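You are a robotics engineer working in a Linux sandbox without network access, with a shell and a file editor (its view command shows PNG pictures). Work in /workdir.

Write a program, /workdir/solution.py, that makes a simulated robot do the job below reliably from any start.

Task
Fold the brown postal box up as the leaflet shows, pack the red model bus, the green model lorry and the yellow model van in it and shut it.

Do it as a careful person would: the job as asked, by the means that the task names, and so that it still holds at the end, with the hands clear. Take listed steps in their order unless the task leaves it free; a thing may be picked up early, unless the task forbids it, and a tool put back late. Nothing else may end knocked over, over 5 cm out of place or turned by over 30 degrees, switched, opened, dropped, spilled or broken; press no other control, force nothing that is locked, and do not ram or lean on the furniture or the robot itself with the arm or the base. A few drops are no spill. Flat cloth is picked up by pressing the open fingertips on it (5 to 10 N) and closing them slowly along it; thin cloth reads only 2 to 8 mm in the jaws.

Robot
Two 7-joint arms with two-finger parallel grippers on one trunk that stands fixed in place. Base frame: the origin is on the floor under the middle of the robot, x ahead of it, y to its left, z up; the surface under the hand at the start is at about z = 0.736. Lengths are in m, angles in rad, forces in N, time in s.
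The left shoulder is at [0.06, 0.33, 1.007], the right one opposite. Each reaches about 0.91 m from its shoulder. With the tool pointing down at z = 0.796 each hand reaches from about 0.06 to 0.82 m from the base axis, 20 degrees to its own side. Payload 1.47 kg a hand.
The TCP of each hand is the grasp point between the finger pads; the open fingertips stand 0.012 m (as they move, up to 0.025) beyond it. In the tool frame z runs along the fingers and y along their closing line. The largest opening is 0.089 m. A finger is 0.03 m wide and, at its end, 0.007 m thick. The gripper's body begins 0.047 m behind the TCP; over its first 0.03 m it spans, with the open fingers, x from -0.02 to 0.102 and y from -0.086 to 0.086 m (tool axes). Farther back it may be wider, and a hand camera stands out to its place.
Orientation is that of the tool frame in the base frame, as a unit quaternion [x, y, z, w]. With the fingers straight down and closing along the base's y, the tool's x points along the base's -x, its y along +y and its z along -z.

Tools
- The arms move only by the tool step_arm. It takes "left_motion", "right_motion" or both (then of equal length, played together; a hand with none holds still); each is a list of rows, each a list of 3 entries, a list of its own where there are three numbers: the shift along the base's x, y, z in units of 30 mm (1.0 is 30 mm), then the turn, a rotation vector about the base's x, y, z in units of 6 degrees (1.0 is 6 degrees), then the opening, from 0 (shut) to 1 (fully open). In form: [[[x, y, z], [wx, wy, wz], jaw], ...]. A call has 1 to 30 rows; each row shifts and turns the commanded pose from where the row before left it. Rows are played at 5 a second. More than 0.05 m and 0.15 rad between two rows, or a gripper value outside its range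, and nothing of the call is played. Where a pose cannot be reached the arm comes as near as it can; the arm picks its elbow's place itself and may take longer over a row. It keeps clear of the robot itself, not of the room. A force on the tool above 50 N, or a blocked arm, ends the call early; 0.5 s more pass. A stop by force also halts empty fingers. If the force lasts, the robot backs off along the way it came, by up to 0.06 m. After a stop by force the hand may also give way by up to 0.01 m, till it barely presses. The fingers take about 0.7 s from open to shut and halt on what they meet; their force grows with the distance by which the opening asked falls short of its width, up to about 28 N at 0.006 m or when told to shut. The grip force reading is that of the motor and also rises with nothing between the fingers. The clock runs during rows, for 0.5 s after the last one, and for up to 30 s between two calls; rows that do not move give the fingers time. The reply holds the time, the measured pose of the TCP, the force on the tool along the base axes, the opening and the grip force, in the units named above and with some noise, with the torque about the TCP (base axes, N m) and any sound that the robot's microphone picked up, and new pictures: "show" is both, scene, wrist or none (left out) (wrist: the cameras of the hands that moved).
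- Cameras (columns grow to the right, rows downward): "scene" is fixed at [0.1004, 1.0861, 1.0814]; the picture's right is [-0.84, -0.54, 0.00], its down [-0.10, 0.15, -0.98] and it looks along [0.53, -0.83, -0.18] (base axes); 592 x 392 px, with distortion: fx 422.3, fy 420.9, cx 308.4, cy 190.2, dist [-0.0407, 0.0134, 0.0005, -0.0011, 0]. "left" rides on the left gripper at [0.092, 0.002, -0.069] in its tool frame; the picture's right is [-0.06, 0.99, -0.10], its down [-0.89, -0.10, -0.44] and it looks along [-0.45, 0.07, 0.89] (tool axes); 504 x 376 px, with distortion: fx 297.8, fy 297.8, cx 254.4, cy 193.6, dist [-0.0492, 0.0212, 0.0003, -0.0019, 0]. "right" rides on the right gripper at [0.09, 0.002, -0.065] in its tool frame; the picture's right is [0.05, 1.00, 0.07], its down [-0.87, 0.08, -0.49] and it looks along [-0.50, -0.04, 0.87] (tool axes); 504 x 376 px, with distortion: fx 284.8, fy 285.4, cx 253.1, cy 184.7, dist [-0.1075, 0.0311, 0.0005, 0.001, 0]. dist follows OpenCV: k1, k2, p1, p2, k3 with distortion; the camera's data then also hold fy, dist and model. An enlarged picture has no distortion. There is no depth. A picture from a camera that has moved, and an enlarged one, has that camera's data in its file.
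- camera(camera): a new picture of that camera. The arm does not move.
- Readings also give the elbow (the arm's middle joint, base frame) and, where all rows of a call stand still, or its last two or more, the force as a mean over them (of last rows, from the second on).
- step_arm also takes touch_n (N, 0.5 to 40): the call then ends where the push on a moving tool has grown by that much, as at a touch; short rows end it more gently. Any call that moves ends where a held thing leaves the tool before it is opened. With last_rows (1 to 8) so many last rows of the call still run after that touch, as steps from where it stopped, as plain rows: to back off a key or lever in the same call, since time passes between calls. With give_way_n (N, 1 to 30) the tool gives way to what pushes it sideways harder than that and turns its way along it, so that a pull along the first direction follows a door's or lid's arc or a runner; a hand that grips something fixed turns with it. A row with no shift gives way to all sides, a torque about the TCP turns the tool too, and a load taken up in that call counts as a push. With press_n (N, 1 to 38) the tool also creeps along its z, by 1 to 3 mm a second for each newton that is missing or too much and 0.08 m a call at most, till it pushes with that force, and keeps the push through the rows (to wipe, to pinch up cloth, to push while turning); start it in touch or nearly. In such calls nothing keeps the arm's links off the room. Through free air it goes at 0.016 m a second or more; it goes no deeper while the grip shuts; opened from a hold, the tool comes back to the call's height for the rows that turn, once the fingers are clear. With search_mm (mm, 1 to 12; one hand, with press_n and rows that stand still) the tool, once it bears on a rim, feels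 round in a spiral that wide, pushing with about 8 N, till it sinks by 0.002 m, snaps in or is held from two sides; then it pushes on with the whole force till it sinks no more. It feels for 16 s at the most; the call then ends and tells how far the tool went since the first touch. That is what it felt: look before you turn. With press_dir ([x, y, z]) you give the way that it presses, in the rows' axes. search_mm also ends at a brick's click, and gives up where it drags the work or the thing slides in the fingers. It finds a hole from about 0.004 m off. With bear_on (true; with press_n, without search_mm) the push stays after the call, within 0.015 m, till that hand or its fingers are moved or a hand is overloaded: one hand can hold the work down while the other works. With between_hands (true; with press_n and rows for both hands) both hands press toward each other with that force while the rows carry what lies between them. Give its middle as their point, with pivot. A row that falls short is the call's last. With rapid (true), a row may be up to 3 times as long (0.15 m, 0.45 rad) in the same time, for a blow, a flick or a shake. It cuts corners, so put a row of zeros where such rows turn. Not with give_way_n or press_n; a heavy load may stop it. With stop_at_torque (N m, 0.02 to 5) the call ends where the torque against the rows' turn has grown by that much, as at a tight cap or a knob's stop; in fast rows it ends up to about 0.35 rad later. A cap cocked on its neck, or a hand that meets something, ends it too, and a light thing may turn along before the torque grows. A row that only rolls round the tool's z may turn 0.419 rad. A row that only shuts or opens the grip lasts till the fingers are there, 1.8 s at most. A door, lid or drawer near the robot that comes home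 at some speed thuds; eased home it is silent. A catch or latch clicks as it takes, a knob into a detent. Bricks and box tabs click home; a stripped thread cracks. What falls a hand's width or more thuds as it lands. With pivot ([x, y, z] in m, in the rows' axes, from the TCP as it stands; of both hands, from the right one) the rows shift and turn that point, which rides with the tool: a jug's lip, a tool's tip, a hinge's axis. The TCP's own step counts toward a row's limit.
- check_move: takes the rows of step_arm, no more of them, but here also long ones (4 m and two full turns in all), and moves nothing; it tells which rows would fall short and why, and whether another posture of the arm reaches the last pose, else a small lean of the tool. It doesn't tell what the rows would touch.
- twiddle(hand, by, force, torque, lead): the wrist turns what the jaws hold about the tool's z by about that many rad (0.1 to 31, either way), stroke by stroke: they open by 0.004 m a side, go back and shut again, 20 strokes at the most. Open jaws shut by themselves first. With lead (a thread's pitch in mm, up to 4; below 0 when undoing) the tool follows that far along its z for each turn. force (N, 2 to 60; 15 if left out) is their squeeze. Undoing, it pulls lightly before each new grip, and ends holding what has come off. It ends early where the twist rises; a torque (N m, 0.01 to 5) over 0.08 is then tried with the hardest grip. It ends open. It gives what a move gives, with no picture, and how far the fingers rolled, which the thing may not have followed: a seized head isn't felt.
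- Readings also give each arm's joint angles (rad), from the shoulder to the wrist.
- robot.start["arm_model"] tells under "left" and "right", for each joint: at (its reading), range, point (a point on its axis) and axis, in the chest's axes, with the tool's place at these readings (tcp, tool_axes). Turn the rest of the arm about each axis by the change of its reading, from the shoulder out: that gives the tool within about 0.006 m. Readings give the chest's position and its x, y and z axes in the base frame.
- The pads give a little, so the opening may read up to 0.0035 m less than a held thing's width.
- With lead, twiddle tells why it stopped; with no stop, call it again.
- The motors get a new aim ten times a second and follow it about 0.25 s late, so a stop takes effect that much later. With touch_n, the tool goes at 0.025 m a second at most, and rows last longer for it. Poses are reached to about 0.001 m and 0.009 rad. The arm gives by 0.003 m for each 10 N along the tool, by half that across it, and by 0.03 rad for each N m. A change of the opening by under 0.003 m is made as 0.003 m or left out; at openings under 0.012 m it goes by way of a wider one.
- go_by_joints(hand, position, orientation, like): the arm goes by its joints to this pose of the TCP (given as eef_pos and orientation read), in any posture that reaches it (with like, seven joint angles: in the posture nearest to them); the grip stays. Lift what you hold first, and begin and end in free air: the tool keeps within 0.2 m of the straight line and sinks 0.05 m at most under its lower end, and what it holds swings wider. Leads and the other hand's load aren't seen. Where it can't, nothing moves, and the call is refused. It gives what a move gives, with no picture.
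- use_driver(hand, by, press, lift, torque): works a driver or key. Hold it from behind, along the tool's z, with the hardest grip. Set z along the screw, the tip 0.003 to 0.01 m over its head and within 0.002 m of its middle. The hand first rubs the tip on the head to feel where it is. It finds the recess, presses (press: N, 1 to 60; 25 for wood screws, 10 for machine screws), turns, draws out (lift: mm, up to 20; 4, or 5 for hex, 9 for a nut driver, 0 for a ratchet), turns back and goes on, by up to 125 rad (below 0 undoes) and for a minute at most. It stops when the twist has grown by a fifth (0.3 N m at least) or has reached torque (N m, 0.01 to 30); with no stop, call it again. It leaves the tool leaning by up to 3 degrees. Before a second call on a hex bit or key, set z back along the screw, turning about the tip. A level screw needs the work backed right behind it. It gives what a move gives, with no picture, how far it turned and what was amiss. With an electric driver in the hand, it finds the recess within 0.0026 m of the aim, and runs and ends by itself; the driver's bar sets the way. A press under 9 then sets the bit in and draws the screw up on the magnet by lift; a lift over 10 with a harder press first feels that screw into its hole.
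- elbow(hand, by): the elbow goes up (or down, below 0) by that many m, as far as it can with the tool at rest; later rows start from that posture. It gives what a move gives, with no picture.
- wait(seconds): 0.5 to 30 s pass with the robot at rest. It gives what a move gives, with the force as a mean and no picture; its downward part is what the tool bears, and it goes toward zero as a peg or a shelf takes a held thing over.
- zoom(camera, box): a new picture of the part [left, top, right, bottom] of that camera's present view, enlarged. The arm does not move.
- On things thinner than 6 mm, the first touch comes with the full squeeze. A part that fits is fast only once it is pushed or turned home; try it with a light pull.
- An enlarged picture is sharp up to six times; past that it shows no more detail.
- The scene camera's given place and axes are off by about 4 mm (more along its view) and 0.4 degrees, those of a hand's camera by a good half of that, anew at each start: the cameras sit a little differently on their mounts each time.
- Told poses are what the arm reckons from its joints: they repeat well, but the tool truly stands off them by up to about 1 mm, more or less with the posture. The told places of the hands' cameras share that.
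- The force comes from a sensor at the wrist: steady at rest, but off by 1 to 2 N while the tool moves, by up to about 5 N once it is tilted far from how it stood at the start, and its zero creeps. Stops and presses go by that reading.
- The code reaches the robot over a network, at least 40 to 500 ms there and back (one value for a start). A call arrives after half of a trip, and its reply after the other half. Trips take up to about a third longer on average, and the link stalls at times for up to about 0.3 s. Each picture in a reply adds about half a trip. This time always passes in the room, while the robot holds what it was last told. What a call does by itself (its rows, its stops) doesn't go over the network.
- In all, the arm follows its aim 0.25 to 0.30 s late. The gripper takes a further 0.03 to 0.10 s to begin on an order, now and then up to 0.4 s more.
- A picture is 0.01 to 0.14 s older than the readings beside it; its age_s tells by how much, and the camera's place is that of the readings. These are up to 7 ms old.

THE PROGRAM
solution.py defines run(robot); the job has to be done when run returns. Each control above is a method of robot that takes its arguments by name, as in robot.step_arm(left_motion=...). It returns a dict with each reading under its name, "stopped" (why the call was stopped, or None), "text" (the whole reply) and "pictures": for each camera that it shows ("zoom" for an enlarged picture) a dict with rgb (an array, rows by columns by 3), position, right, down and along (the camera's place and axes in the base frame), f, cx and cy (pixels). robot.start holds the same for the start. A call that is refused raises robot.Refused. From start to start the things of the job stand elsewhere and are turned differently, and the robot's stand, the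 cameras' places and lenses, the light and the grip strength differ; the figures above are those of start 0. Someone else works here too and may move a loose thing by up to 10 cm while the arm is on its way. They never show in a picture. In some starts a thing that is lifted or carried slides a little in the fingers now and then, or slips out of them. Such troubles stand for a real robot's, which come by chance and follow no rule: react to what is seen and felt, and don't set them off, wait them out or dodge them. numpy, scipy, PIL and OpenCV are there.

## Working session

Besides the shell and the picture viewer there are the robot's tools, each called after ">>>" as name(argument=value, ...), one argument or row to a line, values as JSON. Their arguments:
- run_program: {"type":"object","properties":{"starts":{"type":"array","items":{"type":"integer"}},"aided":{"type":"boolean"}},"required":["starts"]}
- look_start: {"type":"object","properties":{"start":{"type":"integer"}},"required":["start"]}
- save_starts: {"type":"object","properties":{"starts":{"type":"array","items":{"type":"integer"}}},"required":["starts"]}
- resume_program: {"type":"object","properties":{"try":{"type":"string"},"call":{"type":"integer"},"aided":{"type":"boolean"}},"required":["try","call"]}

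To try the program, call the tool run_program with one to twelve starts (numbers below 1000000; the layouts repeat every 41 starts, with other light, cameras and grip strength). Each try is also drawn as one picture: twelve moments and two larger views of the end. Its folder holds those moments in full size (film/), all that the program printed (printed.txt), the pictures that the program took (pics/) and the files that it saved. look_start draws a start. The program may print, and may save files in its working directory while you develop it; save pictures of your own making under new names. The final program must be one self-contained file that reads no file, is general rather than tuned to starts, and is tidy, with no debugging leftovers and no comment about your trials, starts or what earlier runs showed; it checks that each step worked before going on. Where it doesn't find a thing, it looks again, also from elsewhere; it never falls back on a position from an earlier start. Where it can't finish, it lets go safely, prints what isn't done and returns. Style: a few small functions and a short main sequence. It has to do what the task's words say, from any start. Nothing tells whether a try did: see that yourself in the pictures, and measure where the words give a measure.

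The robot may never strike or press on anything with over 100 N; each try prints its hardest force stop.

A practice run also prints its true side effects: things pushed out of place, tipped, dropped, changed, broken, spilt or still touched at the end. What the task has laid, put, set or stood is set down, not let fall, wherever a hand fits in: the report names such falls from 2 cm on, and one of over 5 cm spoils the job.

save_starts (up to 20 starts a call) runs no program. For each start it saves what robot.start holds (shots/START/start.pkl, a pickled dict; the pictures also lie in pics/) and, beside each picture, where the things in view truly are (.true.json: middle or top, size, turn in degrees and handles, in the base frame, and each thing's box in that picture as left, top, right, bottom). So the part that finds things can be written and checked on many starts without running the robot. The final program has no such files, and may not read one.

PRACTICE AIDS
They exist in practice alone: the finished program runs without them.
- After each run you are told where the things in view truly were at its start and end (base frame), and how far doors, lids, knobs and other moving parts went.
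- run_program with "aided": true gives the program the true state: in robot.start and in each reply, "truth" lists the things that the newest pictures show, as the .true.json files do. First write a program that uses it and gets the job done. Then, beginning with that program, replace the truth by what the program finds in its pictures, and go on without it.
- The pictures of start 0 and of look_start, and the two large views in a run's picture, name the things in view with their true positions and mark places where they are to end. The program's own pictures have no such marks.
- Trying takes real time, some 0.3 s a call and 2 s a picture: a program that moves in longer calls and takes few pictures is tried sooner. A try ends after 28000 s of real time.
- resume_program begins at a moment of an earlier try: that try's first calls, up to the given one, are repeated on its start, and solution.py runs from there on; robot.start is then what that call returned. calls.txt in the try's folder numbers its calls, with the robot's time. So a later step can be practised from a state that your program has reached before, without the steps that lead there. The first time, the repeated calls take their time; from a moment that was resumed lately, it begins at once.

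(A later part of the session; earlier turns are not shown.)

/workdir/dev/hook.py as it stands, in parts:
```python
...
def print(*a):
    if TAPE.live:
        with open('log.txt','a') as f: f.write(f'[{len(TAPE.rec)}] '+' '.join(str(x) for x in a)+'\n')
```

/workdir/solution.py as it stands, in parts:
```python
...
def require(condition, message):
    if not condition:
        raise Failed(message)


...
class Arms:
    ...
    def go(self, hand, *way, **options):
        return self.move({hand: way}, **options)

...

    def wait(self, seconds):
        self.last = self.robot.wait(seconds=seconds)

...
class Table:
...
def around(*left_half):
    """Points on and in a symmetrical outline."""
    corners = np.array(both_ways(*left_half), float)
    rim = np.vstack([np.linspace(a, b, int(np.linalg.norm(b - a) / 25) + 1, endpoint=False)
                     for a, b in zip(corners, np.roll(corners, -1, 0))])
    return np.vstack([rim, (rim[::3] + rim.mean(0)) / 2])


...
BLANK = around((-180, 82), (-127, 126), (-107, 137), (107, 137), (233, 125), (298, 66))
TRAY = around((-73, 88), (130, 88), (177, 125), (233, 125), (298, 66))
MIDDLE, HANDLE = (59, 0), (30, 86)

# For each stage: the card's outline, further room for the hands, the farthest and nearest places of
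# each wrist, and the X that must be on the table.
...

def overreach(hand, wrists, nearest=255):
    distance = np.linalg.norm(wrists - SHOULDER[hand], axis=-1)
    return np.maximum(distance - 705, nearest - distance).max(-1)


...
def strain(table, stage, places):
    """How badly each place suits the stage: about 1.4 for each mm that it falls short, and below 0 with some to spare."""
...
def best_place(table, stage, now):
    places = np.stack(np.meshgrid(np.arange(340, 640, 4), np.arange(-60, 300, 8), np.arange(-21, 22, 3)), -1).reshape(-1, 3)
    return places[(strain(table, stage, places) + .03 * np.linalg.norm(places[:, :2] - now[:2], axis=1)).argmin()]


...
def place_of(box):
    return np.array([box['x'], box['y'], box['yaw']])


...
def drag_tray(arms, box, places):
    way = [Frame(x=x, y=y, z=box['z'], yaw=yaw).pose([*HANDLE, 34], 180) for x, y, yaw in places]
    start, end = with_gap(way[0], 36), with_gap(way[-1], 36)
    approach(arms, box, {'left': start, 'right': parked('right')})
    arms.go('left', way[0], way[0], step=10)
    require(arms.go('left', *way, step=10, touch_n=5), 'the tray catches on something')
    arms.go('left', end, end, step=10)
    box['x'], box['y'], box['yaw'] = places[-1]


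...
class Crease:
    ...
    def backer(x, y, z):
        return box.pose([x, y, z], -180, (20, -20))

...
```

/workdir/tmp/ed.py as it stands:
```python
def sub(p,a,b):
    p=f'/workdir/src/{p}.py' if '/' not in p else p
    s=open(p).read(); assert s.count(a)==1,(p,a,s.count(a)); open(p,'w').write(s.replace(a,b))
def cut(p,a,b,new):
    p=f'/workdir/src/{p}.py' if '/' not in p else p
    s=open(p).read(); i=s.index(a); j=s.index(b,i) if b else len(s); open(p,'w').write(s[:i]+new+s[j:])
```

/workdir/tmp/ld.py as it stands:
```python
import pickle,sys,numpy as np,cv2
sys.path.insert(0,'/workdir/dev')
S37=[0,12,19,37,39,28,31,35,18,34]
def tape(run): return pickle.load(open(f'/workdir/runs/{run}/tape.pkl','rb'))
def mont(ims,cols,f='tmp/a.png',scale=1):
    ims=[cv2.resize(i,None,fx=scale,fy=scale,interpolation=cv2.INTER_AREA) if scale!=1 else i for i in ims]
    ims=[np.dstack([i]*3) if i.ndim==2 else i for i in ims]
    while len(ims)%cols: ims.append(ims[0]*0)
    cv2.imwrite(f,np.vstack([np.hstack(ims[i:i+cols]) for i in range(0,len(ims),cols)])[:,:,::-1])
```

```bash
cd /workdir && cat src/i_pack.py src/j_shut.py src/z_main.py; cat mk2 sm lg2; cat dev/hook.py; cat tmp/ed.py
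```

```text
# ---------------------------------------------------------------- packing

def redness(rgb):
    red, green, blue = np.moveaxis(rgb, -1, 0)
    return (red - green - np.maximum(green - blue, 0)) / (3 * red + 60) - .08


def yellowness(rgb):
    return (rgb[..., :2].min(-1) - rgb[..., 2]) / (rgb.max(-1) + 20) - .38


def paleness(rgb):
    """Above 0 where the colour is pale and even."""
    slope = np.max([ndimage.gaussian_gradient_magnitude(np.log(rgb[..., i] + 20), .7) for i in (0, 2)], 0)
    return np.where((rgb.min(-1) > .55 * rgb.max(-1)) & (rgb.max(-1) > 50), .12 - 3 * slope, -1)


# For each model: what marks out its roof, that roof's length, and its Y in the box.
MODELS = {'bus': (redness, 73, 42), 'lorry': (paleness, 43, 0), 'van': (yellowness, 58, -42)}


def roofs(mark, length):
    """Middle and direction of the marked patches that have a roof's shape, the likeliest first."""
    patches = []
    for level in (-.06, -.03, 0, .03, .06, .09):
        mask = cv2.morphologyEx((mark > level).astype(np.uint8), cv2.MORPH_OPEN, np.ones((3, 3)))
        for contour in cv2.findContours(mask, cv2.RETR_LIST, cv2.CHAIN_APPROX_SIMPLE)[0]:
            middle, (a, b), yaw = cv2.minAreaRect(contour)
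            if abs(max(a, b) - length) < 14 and 14 < min(a, b) < 37:
                likeness = -cv2.contourArea(contour, True) / (a * b) - abs(min(a, b) - 22) / 60 - abs(max(a, b) - length) / 150
                patches.append((likeness, middle, yaw + 90 * (b > a)))
    return [(np.array(middle), yaw) for likeness, middle, yaw in sorted(patches, reverse=True) if likeness > .5]


def is_cab(rgb, spot):
    red, green, blue = np.moveaxis(sample(rgb, spot + np.stack(np.meshgrid(range(-10, 11), range(-10, 11)), -1)), -1, 0)
    return ((green > 1.22 * red + 2) & (green > 1.03 * blue + 1)).mean() > .1


def see_model(picture, mount, name, z):
    """The place of a model that stands at the height z, or None. The lorry is a pale box behind a green cab."""
    corner = picture.eye[:2] - (230, 160)
    rgb = picture.from_above(picture.rgb, z + 22, corner + np.stack(np.meshgrid(range(460), range(420)), -1), mount)
    mark, length, _ = MODELS[name]
    for (middle, yaw), end in product(roofs(mark(rgb), length), (1, -1)):
        ahead = turned((end, 0), yaw) * (name == 'lorry')
        if name != 'lorry' or is_cab(rgb, middle + 34 * ahead):
            return Frame(zip('xy', corner + middle + 11 * ahead), z=z, yaw=yaw)


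def find_models(arms, box, names):
    """Looks down from one spot after another until some of these models are seen."""
    for x, y in ((470, -170), (390, -270), (560, -260), (390, -70), (560, -70), (box['x'], min(box['y'], 110))):
        view = np.array([x, y + 50, box['z'] + 185, -270, 0, 20, FULL_GAP])
        arms.hop(box.clear_height(), {'left': parked('left'), 'right': view})
        picture, = arms.pictures(['right'])
        seen = {name: see_model(picture, arms.mounts['right'], name, box['z'] + 9) for name in names}
        if any(seen.values()):
            return {name: place for name, place in seen.items() if place}
    raise Failed(f'the {" and the ".join(names)} cannot be found')


def elbow_room(places, name):
    """How far the fingers are from the other models' middle lines when they take this one."""
    fingers = places[name].point(list(product((-16, 0, 16), (-26, 26), [0])))
    lines = [places[other].point([(x, 0, 0) for x in range(-25, 26, 5)]) for other in places if other != name]
    return min([np.linalg.norm(fingers[:, None] - line, axis=2).min() for line in lines], default=0)


def over_model(box, place):
    """The pose above a model, that way round in which the hand's camera has most room."""
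    def room(yaw):
        camera = place.point([0, 0, 0])[:2] + turned((-95, 0), yaw)
        return min(np.linalg.norm(camera - box.point([170, 0, 0])[:2]) - 150, camera[1] + 400, camera[0] - 230)

    yaw = max(place['yaw'] % -180 + np.array([0, -180]), key=lambda yaw: room(yaw) - 1000 * (yaw < -310))
    return place.pose([0, 0, 100], yaw - place['yaw'], gap=40)


def pick(arms, box, name, place):
    arms.hop(box.clear_height(), {'right': over_model(box, place)})
    arms.go('right', over_model(box, place))
    near = see_model(arms.pictures(['right'])[0], arms.mounts['right'], name, place['z']) or place
    shift, turn = np.split(place_of(near) - place_of(place), [2])
    require(np.linalg.norm(shift) < 15, f'the {name} has been moved')
    above = arms.aim['right'] + [*shift, -68, (turn[0] + 90) % 180 - 90, 0, 0, 0]
    arms.go('right', above, step=20)
    arms.go('right', shifted(above, z=-44), step=3, touch_n=4)
    require(arms.aim['right'][2] < box['z'] + 16, f'something is in the way beside the {name}')
    grip = shifted(arms.aim['right'], z=4)
    arms.go('right', grip, *[with_gap(grip, 14)] * 2, shifted(with_gap(grip, 14), z=60), step=10)


def set_down(arms, box, name):
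    """Carries the model in over the side wall and lowers it until the floor takes it."""
    def berth(z, y=MODELS[name][2]):
        return box.pose([2, y, z], -180, gap=14)

    for way in ([berth(74, -170)], [berth(74), berth(40)]):
        require(arms.grips('right'), f'the {name} is not in the grip')
        arms.go('right', *way, step=20)
    arms.go('right', berth(1), step=3, touch_n=3)
    held, down = arms.grips('right'), with_gap(arms.aim['right'], 37)
    arms.go('right', down, down, shifted(down, z=60), step=10)
    require(held, f'the {name} has slipped out')


def pack(arms, box):
    left = list(MODELS)
    for _ in range(12):
        places = find_models(arms, box, left)
        name = max(places, key=lambda name: elbow_room(places, name))
        if attempt(pick, arms, box, name, places[name]) and attempt(set_down, arms, box, name):
            left.remove(name)
        look(arms, box, {'back wall': 35})
        if not left:
            return
    raise Failed(f'the {" and the ".join(left)} cannot be packed')


# ---------------------------------------------------------------- shutting

def on_lid(box, angle, reach, lean=0, gap=84):
    """The outer fingertip lies on the lid, that far from its crease, with the back wall upright."""
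    c, s = cos_sin(angle)
    return Crease(box, 'back wall', 0).at(1.5 * c - reach * s, 52.6 + reach * c + 1.5 * s, lean, gap)


def on_flap(box, angle, flap, depth):
    """As on_lid, while the other fingertip holds the flap at its angle, that far down its face."""
    c, s = cos_sin(flap)
    along, down = 49 + depth * c + 1.5 * s, 1.5 + depth * s - 1.5 * c
    return on_lid(box, angle, 84, 90 - angle - np.degrees(np.arctan2(down, along)), np.hypot(along, down))


def swing_lid_over(arms, box):
    """Pushes the lid up and forward from behind while the other hand holds the front wall down."""
    def behind(turn, out=1.5):
        c, s = cos_sin(turn)
        return Crease(box, 'back wall', 0).at(184.2 * c + out, 184.2 * s - np.interp(turn, [55, 90], [11, 24]), 0, 84)

    def holder(x, y, z):
        return box.pose([x, y, z], -180, (-5, -27))

    now = box['back wall'] + .72 * box['lid']
    approach(arms, box, {'left': behind(now, 22), 'right': holder(-68, -62, 72)})
    arms.go('right', holder(-68, -62, 56), step=5)
    arms.press('right', 15)
    arms.go('left', *map(behind, np.linspace(now, 90, 12)), *(on_lid(box, angle, 108) for angle in (8, 16, 24, 30)), step=18)
    arms.pressing.clear()
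    arms.go('right', holder(-68, -68, 64), holder(-68, -110, 70), step=8)
    arms.aim_here('right')
    arms.go('right', holder(-60, -170, 95))
    arms.go('left', on_lid(box, 40, 106), on_lid(box, 48, 102), step=8)


def shut(arms, box):
    """Brings the lid over, tucks the flap in and presses the lid down while the other hand backs the box."""
    def backer(x, y, z):
        return box.pose([x, y, z], -180, (20, -20))

    swing_lid_over(arms, box)
    box.update(zip('xy', box.point([-5, 0, 0])))  # Once it is let go, the push on the lid slides the box.
    arms.go('left', on_lid(box, 55, 90, 12), on_lid(box, 58, 84, 24, 80), step=8)
    arms.go('right', backer(130, -150, 80), backer(125, 0, 50))
    arms.go('right', backer(86.5, 0, 38), step=8)
    tuck = ((58, 45, 28), (58, 65, 28), (58, 85, 28), (60, 108, 28), (68, 108, 28), (76, 107, 27), (80, 100, 20))
    home = [on_lid(box, 84, 84, 0, 60), on_lid(box, 87, 85, 10, 60), on_lid(box, 92, 90, 10, 60)]
    if arms.go('left', *(on_flap(box, *pose) for pose in tuck), *home, step=5, touch_n=20):
        arms.wait(5)
    arms.go('left', shifted(with_gap(arms.aim['left'], 70), z=35), step=5)
    arms.go('right', backer(125, 0, 50), backer(130, -150, 80), step=15)


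# ---------------------------------------------------------------- the job

ANY = -180


def work(arms, box, step, creases, *args):
    """Does a step until its creases are seen far enough round. creases gives their (usual, least) angles."""
    for tries_left in (3, 2, 1, 0):
        if all(box[panel] > least for panel, (_, least) in creases.items()):
            return
        require(tries_left, f'the {next(iter(creases))} does not stay folded')
        attempt(step, arms, box, *args)
        look(arms, box, {panel: usual for panel, (usual, _) in creases.items()})


def fold_box(arms, box, table):
    place_blank(arms, box, table)
    for hand in SIDE:
        work(arms, box, fold_side, {f'{hand} side': (85, 78), f'{hand} front ear': (-20, ANY), f'{hand} back ear': (-20, ANY)}, hand)
    for hand in SIDE:
        work(arms, box, fold_ears, {f'{hand} front ear': (85, 70), f'{hand} back ear': (85, 65)}, hand)
    place_tray(arms, box, table, FRONT)
    work(arms, box, fold_inner_wall, {'inner wall': (85, 60), 'front wall': (0, ANY)})
    work(arms, box, raise_front_wall, {'front wall': (41, 25), 'inner wall': (65, ANY)})
    work(arms, box, lock_inner_wall, {'front wall': (90, 78), 'wall top': (87, ANY), 'inner wall': (93, ANY)})
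    box.update({panel: 90 for panel in PANELS if re.search('side|front|top|inner', panel)})
    place_tray(arms, box, table, WINGS)
    for hand in SIDE:
        work(arms, box, fold_wing, {f'{hand} wing': (95, 86)}, hand)
    place_tray(arms, box, table, BACK)
    work(arms, box, fold_flap, {'flap': (75, 55)})
    work(arms, box, raise_back_wall, {'back wall': (35, 22), 'flap': (55, ANY)})


def run(robot):
    arms, to_do = Arms(robot), 'folding, packing and shutting the box'
    try:
        box, table = survey(arms)
        fold_box(arms, box, table)
        to_do = 'packing and shutting the box'
        place_tray(arms, box, table, SHUT)
        pack(arms, box)
        to_do = 'shutting the box'
        work(arms, box, shut, {'lid': (93, 85), 'back wall': (88, 80), 'flap': (87, ANY)})
    except (Failed, robot.Refused) as trouble:
        print(f'Not done: {to_do}, because {trouble}.')
        arms.withdraw()
#!/bin/bash
# usage: [X=dev/exp.py] mk2 final | mk2 REPAIR(0/1) [run call]
cd /workdir; cat src/*.py $X > solution.py
if [ "$1" != final ]; then
echo "REPAIR=$1" >> solution.py
if [ -n "$2" ]; then echo "RESUME=('$2',$3)" >> solution.py; else echo "RESUME=None" >> solution.py; fi
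cat dev/hook.py >> solution.py; fi; python3 -c "import solution"
#!/usr/bin/env python3
import sys,glob,re,time
for d in sorted(glob.glob(f'/workdir/runs/{sys.argv[1]}_start*'),key=lambda d:int(d.split('start')[1])):
    L=open(d+'/log.txt').read().split('\n'); o=[]; info=[]
    for l in L:
        m=re.search(r'look ([\d.]+)x(\d+) at \S+ e (\S+)',l)
        if m:
            e=max(abs(float(v)) for v in m[3].split(','))
            if float(m[1])<.85 or e>2.5: o.append(l)
            info+=[f'{k}{v}' for k,v in re.findall(r' (LS|RS|IW|LW|RW|FL|LID) -?\d+/(-?\d+)',l) if f'{k}{v}' not in info]
        elif 'ajar' in l: info.append('aj'+l.split()[-1][:2])
        elif 'slide' in l and '!' not in l: info.append('s')
        elif 'goal' in l:
            if float(l.split()[-1])>5: o.append(l)
        elif ' set ' in l:
            m=re.search(r'\[\(\[(.*?)\], (\S+?)\)',l); info.append(l.split()[2][0]+(':'+','.join(str(int(float(v))) for v in m[1].split(','))+('T'+m[2])*(m[2]!='0') if m else '?'))
        elif 'survey' in l:
            if float(l.split()[2])<.95 or abs(float(l.split()[4]))>1: o.append(l)
        elif 'glance' in l:
            if float(l.split()[2])<.45: o.append(l)
        elif l.endswith('lock_inner_wall heard: click, click'): pass
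        elif ' end ' in l: info.append(l.split('{')[0])
        elif l: o.append(l)
    print('==',d.split('start')[1],' '.join(info))
    for l in o[:int(sys.argv[2]) if len(sys.argv)>2 else 8]: print('  ',re.sub(r'\(the readings.*?stop\)|; the commanded pose.*|fold_box>|work>|attempt>|, approached as far as the arm can','',l)[:190])
print(time.ctime())
#!/bin/bash
# lg2 run [skip-regex]
for d in runs/$1_start*; do echo == $d; grep -v "${2:-^$}" $d/log.txt | cut -c1-${W:-190}; done; date

# ===== development hook: logs truth, optionally repairs vision by it
PB = 'brown postal box'
SH={'left side':'LS','right side':'RS','left front ear':'LFE','right front ear':'RFE','left back ear':'LBE','right back ear':'RBE','front wall':'FW','wall top':'WT','inner wall':'IW','back wall':'BW','lid':'LID','flap':'FL','left wing':'LW','right wing':'RW'}
TN={'flap':'lid flap','left wing':'left lid wing','right wing':'right lid wing'}
def things_of(rec):
    T = {}
    for r in rec[-2:] if rec[-1][0] == 'camera' else rec[-1:]:
        T.update({t['name']: t for t in r[2].get('truth', [])})
    return T
def truebox(T):
    M={'':(0,0),' back wall':(71.5,0),' front wall':(-71.5,0),' left side':(0,86.5),' right side':(0,-86.5)}
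    out = {k: T[PB+' '+TN.get(k,k)]['now'] for k in SH if PB+' '+TN.get(k,k) in T}
    a=np.array([M[k] for k in M if PB+k in T]); b=np.array([T[PB+k].get('pivot',T[PB+k]['centre'])[:2] for k in M if PB+k in T])*1000
    if len(a) > 1:
        A=a-a.mean(0);B=b-b.mean(0); th=np.degrees(np.arctan2((A[:,0]*B[:,1]-A[:,1]*B[:,0]).sum(),(A*B).sum()))
        c=b.mean(0)-turned(a.mean(0),th); out.update(x=c[0],y=c[1],yaw=th)
    if PB in T: out['z']=T[PB]['centre'][2]*1000-1.5
    return out
def versus(box, tag, keys=()):
    t = truebox(things_of(TAPE.rec)); o = tag
    if 'x' in t:
        e = [*turned([box['x']-t['x'], box['y']-t['y']], -t['yaw']), (box['yaw']-t['yaw']+180)%360-180]
        o += f" at {t['x']:.0f},{t['y']:.0f},{t['yaw']:.0f} e {e[0]:.1f},{e[1]:.1f},{e[2]:.1f}"
    else: e = [0, 0, 0]; o += f" seen {box['x']:.0f},{box['y']:.0f},{box['yaw']:.0f}"
    o += ''.join(f" {SH[k]} {box[k]:.0f}/{t.get(k, np.nan):.0f}" for k in SH if abs(box[k]-t.get(k,box[k])) > 7 or (k in keys and 'ear' not in k))
    if REPAIR and max(map(abs, e)) > 3: box.update({k: t[k] for k in ('x','y','yaw')}); o += ' REPAIRED'
    print(o); return t
Q = []
_ci = Crease.__init__
def _ci2(self, box, panel, *a): _ci(self, box, panel, *a); self.panel = panel
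Crease.__init__ = _ci2
def wrap(name, after=None, before=None):
    f = globals()[name]
    def g(*a, **k):
        if before: before(*a, **k)
        r = f(*a, **k)
        if after: after(r, *a, **k)
        return r
    globals()[name] = g
def mark(kind):
    def m(arms, box, *p, **k): Q.clear(); TAPE.marks.append([kind, dict(box), p, dict(arms.mounts), len(TAPE.rec)])
    return m
wrap('fit_box', lambda r, *a, **k: Q.append(r))
wrap('approach', lambda r, arms, box, *a: Q[-1] < .6 and versus(box, f'  glance {Q[-1]:.2f}'), lambda arms, box, g: mark('glance')(arms, box))
_look = look
def look(arms, box, *p, **k):
    mark('look')(arms, box, *p); r = None
    try: r = _look(arms, box, *p, **k)
    except Failed as e:
        print('LOOK FAILED', e)
        if not REPAIR: raise
        box.update({k: v for k, v in truebox(things_of(TAPE.rec)).items() if k != 'z'})
    versus(box, f'look {max(Q+[0]):.2f}x{len(Q)}', p[0] if p else ()); return r
def _sv(r, arms):
    t = truebox({t['name']: t for c in TAPE.rec for t in c[2].get('truth', [])})
    print(f"survey {Q[-1]:.2f} dz {r[0]['z']-t.get('z',np.nan):.1f} edge {r[1].edge[0]} at", place_of(r[0]).round()); TAPE.table = (r[1].edge, r[1].room)
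wrap('survey', _sv)
wrap('best_place', lambda r, table, stage, now: print('goal', r.round(), 'strain', strain(table, stage, now).round(), strain(table, stage, r).round()))
wrap('slide_blank', None, lambda arms, box, to, turn: print('  slide', (to - box.point([59,0,0])[:2]).round(), round(turn)))
wrap('prise_up', lambda r, *a: (lambda v: v < 16 and print('  ajar', v))(truebox(things_of(TAPE.rec)).get(a[1].panel, 99)))

wrap('set_down', lambda r, arms, box, n: print('  set', n, [(box_local(box, t), t['tilt']) for k, t in things_of(TAPE.rec).items() if k.endswith(n)]))
def box_local(box, t): c = np.array(t['centre']) * 1000 - box.point([0, 0, 0]); return np.round([*turned(c[:2], -box['yaw']), c[2], (t['yaw'] - box['yaw'] + 90) % 180 - 90]).tolist()
import pickle, traceback, builtins
class Tape:
    def __init__(s, robot, resume=None):
        s.robot = robot; s.Refused = robot.Refused; s.rec = []; s.old = []; s.start = robot.start; s.marks = []; s.table = None
        if resume:
            s.start, rec = pickle.load(open(f'/workdir/runs/{resume[0]}/tape.pkl', 'rb')); s.old = rec[:resume[1]]
    @property
    def live(s): return len(s.rec) >= len(s.old)
    def __getattr__(s, name):
        def call(**kw):
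            if len(s.rec) < len(s.old):
                n, k, r = s.old[len(s.rec)]
                assert n == name, (len(s.rec), n, name)
                for m in ('left_motion', 'right_motion'):
                    if m in k or m in kw:
                        a = np.array([[*x[0], *x[1], x[2]] for x in k[m]]); c = np.array([[*x[0], *x[1], x[2]] for x in kw[m]])
                        assert a.shape == c.shape and abs(a - c).max() < .02, ('tape differs at call', len(s.rec) + 1)
            else:
                r = getattr(s.robot, name)(**kw)
            r['where'] = '>'.join(f.name for f in traceback.extract_stack() if f.name in WHERE)
            s.rec.append((name, kw, r))
            for l in r['text'].split('\n'):
                if name != 'camera' and not l.startswith(('clock','left_','right_','chest','left joints','right joints')) and 'changed by as' not in l and 'left the tool' not in l and 'stops so far' not in l: print('   !', r['where'], l[:260])
            return r
        return call
WHERE = {k for k, v in list(globals().items()) if callable(v)} - {'run', 'g', 'call'}
_run = run
def run(robot):
    global TAPE
    TAPE = t = Tape(robot, RESUME)
    try:
        _run(t)
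    except Failed as e:
        t.old = []; print('FAILED', e, t.rec[-1][2]['where'])
    except Exception:
        t.old = []; print(traceback.format_exc()[-1200:])
    print('end', [c[2]['clock'] for c in t.rec if 'clock' in c[2]][-1], {SH.get(k, k): round(v) for k, v in truebox(things_of(t.rec)).items()})
    pickle.dump((t.start, t.rec), open('tape.pkl', 'wb')); pickle.dump((t.marks, t.table), open('marks.pkl', 'wb'))
def print(*a):
    if TAPE.live:
        with open('log.txt','a') as f: f.write(f'[{len(TAPE.rec)}] '+' '.join(str(x) for x in a)+'\n')
def sub(p,a,b):
    p=f'/workdir/src/{p}.py' if '/' not in p else p
    s=open(p).read(); assert s.count(a)==1,(p,a,s.count(a)); open(p,'w').write(s.replace(a,b))
def cut(p,a,b,new):
    p=f'/workdir/src/{p}.py' if '/' not in p else p
    s=open(p).read(); i=s.index(a); j=s.index(b,i) if b else len(s); open(p,'w').write(s[:i]+new+s[j:])
```

```bash
cd /workdir && grep -n "leant" runs/045_start1/log.txt | cut -c1-400; tail -20 runs/045_start1/printed.txt | cut -c1-600; ls runs/045_start1 runs/045_start1/film; cat tmp/show.py; cat tmp/top.py
```

```text
39:[353]    ! work>attempt>shut the right forearm leant on something, up to 14 N
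40:[358]    ! work>attempt>shut the right forearm leant on something, up to 12 N
41:[359]    ! work>look>look the right forearm leant on something, up to 9 N
runs/045_start1:
calls.txt
film
film.png
log.txt
marks.pkl
pics
printed.txt
solution.py
tape.pkl

runs/045_start1/film:
00_0s.png
01_43s.png
02_78s.png
03_121s.png
04_152s.png
05_218s.png
06_286s.png
07_400s.png
08_499s.png
09_690s.png
10_811s.png
11_927s.png
# usage: show.py run from to [hands] [panels]
import sys; sys.path[:0]=['/workdir','/workdir/tmp']
from ld import *
import solution as S, builtins
st,rec=tape(sys.argv[1]); hands=[h for h in S.SIDE if h[0] in (sys.argv[4] if len(sys.argv)>4 else 'lr')]; P=sys.argv[5].split(',') if len(sys.argv)>5 else []
class R: start=st
a=S.Arms(R); t={}
f=lambda v,n=0: ','.join(f'{x:.{n}f}' for x in v)
for i,(n,k,r) in enumerate(rec,1):
    t.update(S.truebox({x['name']:x for x in r.get('truth',[])}))
    if n=='camera' or not int(sys.argv[2])<=i<=int(sys.argv[3]): continue
    a.last=r; o=f"{i} {r.get('where','').split('>')[-1][:9]}"
    for h in hands:
        m=a.measured(h); F=a.force(h)
        o+=f" {h[0]} {f([*S.turned(m[:2]-[t['x'],t['y']],-t['yaw']),m[2]-t['z']],1)} F {f([*S.turned(F[:2],-t['yaw']),F[2]],1)} w{m[6]:.1f}"
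    print(o,'|',f([t['x'],t['y'],t['yaw']]),*[f'{v}={t[k]:.0f}' for k,v in S.SH.items() if v in P and k in t],'STOP'*bool(r['stopped']),r.get('heard',''))
import sys,glob,warnings; sys.path[:0]=['/workdir','/workdir/tmp']; warnings.simplefilter('ignore')
from ld import *
exec(''.join(open(f).read() for f in sorted(glob.glob('/workdir/src/*.py'))))
def top(run,places=(),shape=TRAY):
    st,rec=tape(run); marks,(edge,room)=pickle.load(open(f'/workdir/runs/{run}/marks.pkl','rb'))
    pics=[Picture(k['camera'],r['pictures'][k['camera']]) for n,k,r in rec[:18] if n=='camera']
    z=marks[0][1]['z']
    tops=np.array([np.where(p.from_above(p.rgb.max(2)>40,z)[...,None]>.99,p.from_above(p.rgb,z),np.nan) for p in pics])
    im=np.nan_to_num(np.nanmedian(tops,0)).astype(np.uint8); im[room<0]//=2
    for pl,c in zip(places,((255,0,0),(0,255,0),(0,0,255))):
        for q in ((placed(np.array(pl,float),shape)-MAP[0,0])[:,::-1]/CELL).round().astype(int): cv2.circle(im,tuple(q.tolist()),1,c,-1)
    return cv2.resize(im[::-1,::-1],(592,392))
def film(run,i): return cv2.resize(cv2.imread(sorted(glob.glob(f'/workdir/runs/{run}/film/*'))[i])[:,:,::-1],(592,392))
```

```bash
cd /workdir && python3 - <<'E'
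import sys; sys.path[:0]=['/workdir','/workdir/tmp']
from ld import *
st,rec=tape('045_start1')
for i in range(346,362):
    n,k,r=rec[i-1]
    if n=='camera': continue
    print(i,r['where'].split('>')[-1],np.round(r['right_eef_pos'],3),r['right_elbow'],r['right_joint angles'],'L',np.round(r['left_eef_pos'],3),r['left_elbow'])
print(st['arm_model']['right'])
print([ (t['name'],np.round(t['centre'],2).tolist(),np.round(t.get('size',[0]),2).tolist()) for t in st['truth'] if 'postal' not in t['name']])
E
```

```text
346 swing_lid_over [0.342 0.14  0.825] [0.1601, -0.234, 1.27] [0.609, 0.319, 0.421, 2.327, 0.239, 0.07, 0.843] L [0.625 0.187 0.849] [0.2389, 0.2778, 1.239]
347 swing_lid_over [0.344 0.14  0.824] [0.1621, -0.2329, 1.2691] [0.611, 0.325, 0.421, 2.328, 0.237, 0.052, 0.841] L [0.625 0.187 0.85 ] [0.2389, 0.2778, 1.239]
348 swing_lid_over [0.344 0.14  0.823] [0.1621, -0.2329, 1.2691] [0.611, 0.326, 0.419, 2.328, 0.237, 0.051, 0.841] L [0.397 0.208 0.908] [0.0272, 0.343, 1.3031]
349 swing_lid_over [0.338 0.092 0.828] [0.1479, -0.2651, 1.2839] [0.34, 0.222, 0.661, 2.471, 0.389, 0.044, 0.67] L [0.397 0.208 0.908] [0.0272, 0.343, 1.3031]
350 swing_lid_over [0.342 0.031 0.864] [0.0689, -0.2882, 1.3019] [0.007, -0.073, 0.932, 2.559, 0.925, 0.276, 0.183] L [0.397 0.208 0.908] [0.0272, 0.343, 1.3031]
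351 swing_lid_over [0.342 0.031 0.864] [0.0699, -0.288, 1.3011] [0.007, -0.073, 0.932, 2.559, 0.922, 0.276, 0.185] L [0.375 0.21  0.883] [0.0172, 0.346, 1.301]
352 shut [0.341 0.031 0.863] [0.0699, -0.288, 1.3011] [0.007, -0.072, 0.934, 2.559, 0.922, 0.276, 0.187] L [0.386 0.21  0.876] [0.1221, 0.3102, 1.2981]
353 shut [0.547 0.186 0.818] [0.306, -0.1851, 1.0898] [0.447, 1.131, 0.49, 0.88, 0.056, 1.197, 0.744] L [0.386 0.21  0.876] [0.1221, 0.3102, 1.2981]
354 shut [0.509 0.189 0.806] [0.302, -0.2008, 1.1228] [0.389, 1.018, 0.55, 1.168, 0.038, 1.03, 0.771] L [0.386 0.21  0.876] [0.1221, 0.3102, 1.2981]
355 shut [0.508 0.19  0.806] [0.302, -0.2008, 1.1228] [0.391, 1.018, 0.55, 1.168, 0.038, 1.03, 0.771] L [0.371 0.211 0.824] [0.0869, 0.3201, 1.3028]
356 shut [0.508 0.19  0.806] [0.302, -0.2008, 1.1228] [0.391, 1.018, 0.55, 1.168, 0.038, 1.03, 0.771] L [0.371 0.211 0.824] [0.0869, 0.3201, 1.3028]
357 shut [0.508 0.19  0.806] [0.302, -0.2008, 1.1228] [0.391, 1.018, 0.55, 1.168, 0.038, 1.03, 0.771] L [0.371 0.21  0.857] [0.0649, 0.3281, 1.305]
358 shut [0.537 0.037 0.849] [0.2851, -0.289, 1.1969] [0.056, 0.724, 0.578, 1.541, 0.134, 1.056, 0.545] L [0.371 0.211 0.856] [0.0649, 0.3281, 1.305]
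359 look [0.455 0.03  0.998] [0.1541, -0.271, 1.2832] [0.372, 0.215, 0.41, 1.703, -0.087, 1.241, 2.372] L [0.455 0.27  0.999] [0.039, 0.3429, 1.304]
{'at': [0.51801, 0.01955, 0.07243, 1.95651, -0.00175, 1.16518, -2.55028], 'range': [[-3.05433, 3.05433], [-2.02458, 2.05949], [-3.05433, 3.05433], [-0.05236, 3.15905], [-3.05433, 3.05433], [-1.65806, 3.10669], [-3.05433, 3.05433]], 'point': [[0.06, -0.33, 0.0], [0.06, -0.33, 0.0], [0.065, -0.3272, 0.2929], [0.1086, -0.2979, 0.2919], [0.3954, -0.1056, 0.2281], [0.3954, -0.1056, 0.2281], [0.4585, -0.0633, 0.1311]], 'axis': [[0.0, 0.0, 1.0], [-0.4952, 0.8688, 0.0], [0.017, 0.0097, 0.9998], [-0.5567, 0.8307, 0.0014], [0.7631, 0.5121, -0.3942], [-0.5573, 0.8303, -0.0002], [0.0004, 0.0, -1.0]], 'slides': [False, False, False, False, False, False, False], 'tcp': [0.4586, -0.0633, -0.0187], 'tool_axes': [[-1.0, 0.0002, -0.0004], [0.0002, 1.0, 0.0], [0.0004, 0.0, -1.0]]}
[('red model bus', [0.52, 0.01, 0.77], [0.08, 0.03, 0.02]), ('green model lorry', [0.46, -0.02, 0.77], [0.07, 0.02, 0.02]), ('yellow model van', [0.4, 0.02, 0.77], [0.06, 0.03, 0.02]), ('model board', [0.45, 0.0, 0.75], [0.12, 0.2, 0.01])]
```

View /workdir/runs/045_start1/film.png

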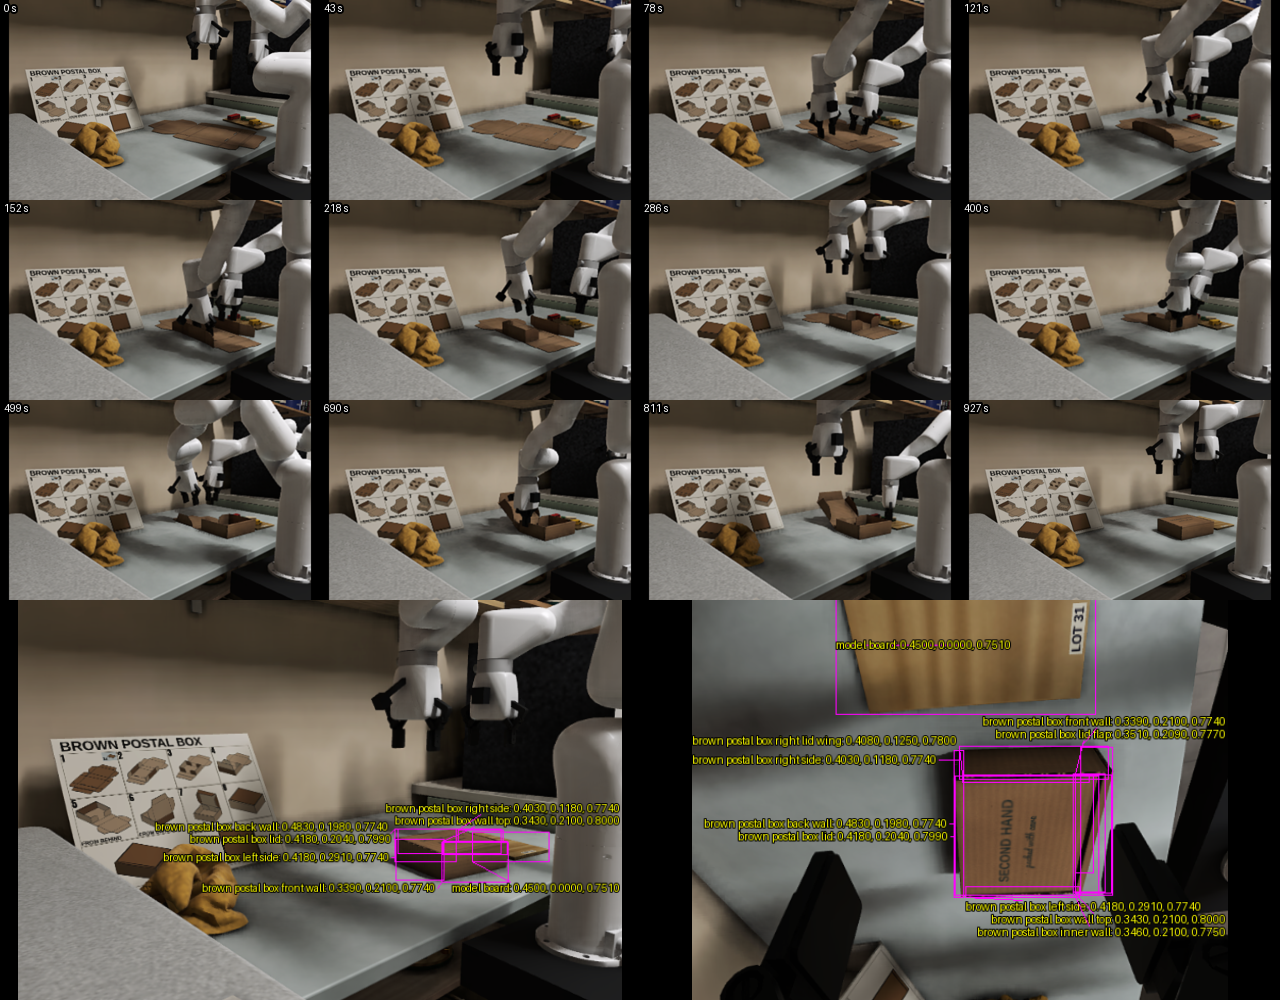

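```bash
cd /workdir && python3 - <<'E'
import sys; sys.path.insert(0,'tmp')
from ed import *
sub('g_look',"""    arms.go('left', way[0], way[0], step=10)
    require(arms.go('left', *way, step=10, touch_n=5), 'the tray catches on something')
    arms.go('left', end, end, step=10)
""","""    arms.go('left', way[0], *way, end, end, step=10)
""")
cut('f_plan',"# For each stage:","def overreach","""# For each stage: the card's outline, further room for the hands and their cameras, the farthest and
# nearest places of each wrist, and the X that must be on the table.
Stage = namedtuple('Stage', 'outline room left right supported')
SIDES = Stage(BLANK, [*around((-140, 168), (140, 168)), (130, 200), (185, 195)],
              [(-90, 60), (-130, 150), (90, 90)], [(92, -78)], -90)
FRONT = Stage(np.vstack([TRAY, around((-180, 82), (-73, 88))]), around((-200, 30), (-180, 30)),
              [(-215, 38), (-215, -10)], [(112, -76)], -132)
WINGS = Stage(TRAY, [*around((180, 145), (230, 145), (312, 140)), (200, 200), (262, 190)],
              [(205, 107), HANDLE], [(205, -107)], -40)
BACK = Stage(TRAY, [*around((298, 30), (320, 30)), (300, 112)], [(340, 0), HANDLE], [(-70, -55)], -50)
SHUT = Stage(TRAY * .8, around((-73, 130), (73, 130)), [(-165, 0), (200, 0)], [(185, -95), (0, 42)], -60)


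""")
sub('b_arms',"""    def wait(self, seconds):""","""    def raise_elbow(self, hand):
        with suppress(self.robot.Refused):
            self.last = self.robot.elbow(hand=hand, by=.1)

    def wait(self, seconds):""")
sub('j_shut',"""    arms.go('right', backer(130, -150, 80), backer(125, 0, 50))
""","""    arms.go('right', backer(35, -160, 88))
    arms.raise_elbow('right')
    arms.go('right', backer(130, -150, 80), backer(125, 0, 50))
""")
E
git -C /workdir status >/dev/null 2>&1 || echo nogit; grep -n "way\[0\]" runs/044_start0/solution.py
cat > tmp/t9.py <<'E'
import sys,glob,pickle,warnings; sys.path[:0]=['/workdir','/workdir/tmp']; warnings.simplefilter('ignore')
from ld import *
exec(''.join(open(f).read() for f in sorted(glob.glob('/workdir/src/*.py'))))
for d in sorted(sum([glob.glob(f'/workdir/runs/{r}_start*') for r in sys.argv[1:]],[])):
    marks,(edge,room)=pickle.load(open(d+'/marks.pkl','rb')); T=Table(edge,room); now=place_of(marks[0][1]); o=d.split('/')[-1]
    for s in (SIDES,FRONT,WINGS,BACK,SHUT):
        g=best_place(T,s,now)
        if not strain(T,s,now)<max(strain(T,s,g)+7,1): now=g
        o+=f' | {now.round().astype(int).tolist()} {strain(T,s,now):.0f}'
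    print(o)
E
python3 tmp/t9.py 043 044 045
```

```text
nogit
593:    arms.move({hand: [way[0], *way, way[-1], shifted(way[-1], z=20)] for hand, way in ways.items()}, step=7)
615:    start, end = with_gap(way[0], 36), with_gap(way[-1], 36)
617:    arms.go('left', way[0], way[0], *way, way[-1], end, end, step=10)
043_start12 | [504, 180, 0] -6 | [524, 124, 0] -6 | [448, 124, 0] -6 | [432, 132, 21] 2 | [452, 132, 0] -6
043_start19 | [372, 276, -21] 14 | [512, 140, -12] -2 | [340, 164, 6] -4 | [340, 164, 6] -4 | [432, 180, 0] 0
043_start4 | [468, 113, 2] -2 | [492, 108, 0] -6 | [484, 44, 0] -6 | [364, 84, 0] -6 | [364, 84, 0] -6
044_start0 | [540, 132, 0] -6 | [536, 108, 0] -6 | [476, 76, 0] -6 | [436, 100, 21] 5 | [464, 100, 0] -6
044_start1 | [420, 276, -6] -4 | [504, 172, 0] -1 | [416, 180, 0] -6 | [396, 204, 0] -6 | [456, 212, -9] 9
044_start19 | [372, 276, -21] 12 | [512, 140, -12] -2 | [340, 164, 6] -4 | [340, 164, 6] -4 | [432, 180, 0] 0
044_start28 | [444, 156, -6] -4 | [480, 116, 0] -6 | [460, 108, 0] -6 | [380, 132, 0] -6 | [392, 116, 0] -6
044_start35 | [464, 84, -9] -3 | [448, 84, 0] -6 | [444, 52, 0] -5 | [356, 116, 0] -6 | [368, 100, 0] -6
044_start4 | [468, 113, 2] -2 | [492, 108, 0] -6 | [484, 44, 0] -6 | [364, 84, 0] -6 | [364, 84, 0] -6
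045_start1 | [420, 276, -6] -4 | [504, 172, 0] -1 | [416, 180, 0] -6 | [396, 204, 0] -6 | [456, 212, -9] 9
045_start19 | [372, 276, -21] 17 | [540, 132, -9] -3 | [340, 164, 6] -4 | [340, 164, 6] -4 | [432, 180, 0] 0
045_start2 | [404, 76, -6] 12 | [396, 36, 0] -3 | [376, 28, -3] -0 | [356, 44, 0] -3 | [356, 44, 0] -0
045_start3 | [424, 276, -15] -0 | [520, 172, -9] -2 | [408, 188, 0] -6 | [408, 188, 0] -1 | [360, 180, 21] 6
045_start5 | [432, 116, -9] -3 | [452, 84, 0] -6 | [396, 60, 0] -6 | [360, 76, 0] -6 | [360, 76, 0] -0
045_start6 | [512, 172, 0] -6 | [484, 116, 0] -6 | [436, 148, 0] -6 | [396, 188, 0] -6 | [432, 156, 0] -6
045_start7 | [468, 172, 0] -6 | [508, 148, 0] -6 | [456, 116, 0] -6 | [380, 132, 0] -6 | [392, 116, 0] -6
045_start8 | [396, 220, -21] 1 | [504, 148, 0] -6 | [456, 116, 0] -6 | [380, 132, 0] -6 | [424, 148, 0] -6
```

```bash
cd /workdir && python3 - <<'E'
import sys; sys.path.insert(0,'tmp')
from ed import *
sub('g_look',"arms.go('left', way[0], *way, end, end, step=10)","arms.go('left', way[0], way[0], *way, way[-1], end, end, step=10)")
E
./mk2 0 && echo built
```

```text
built
```

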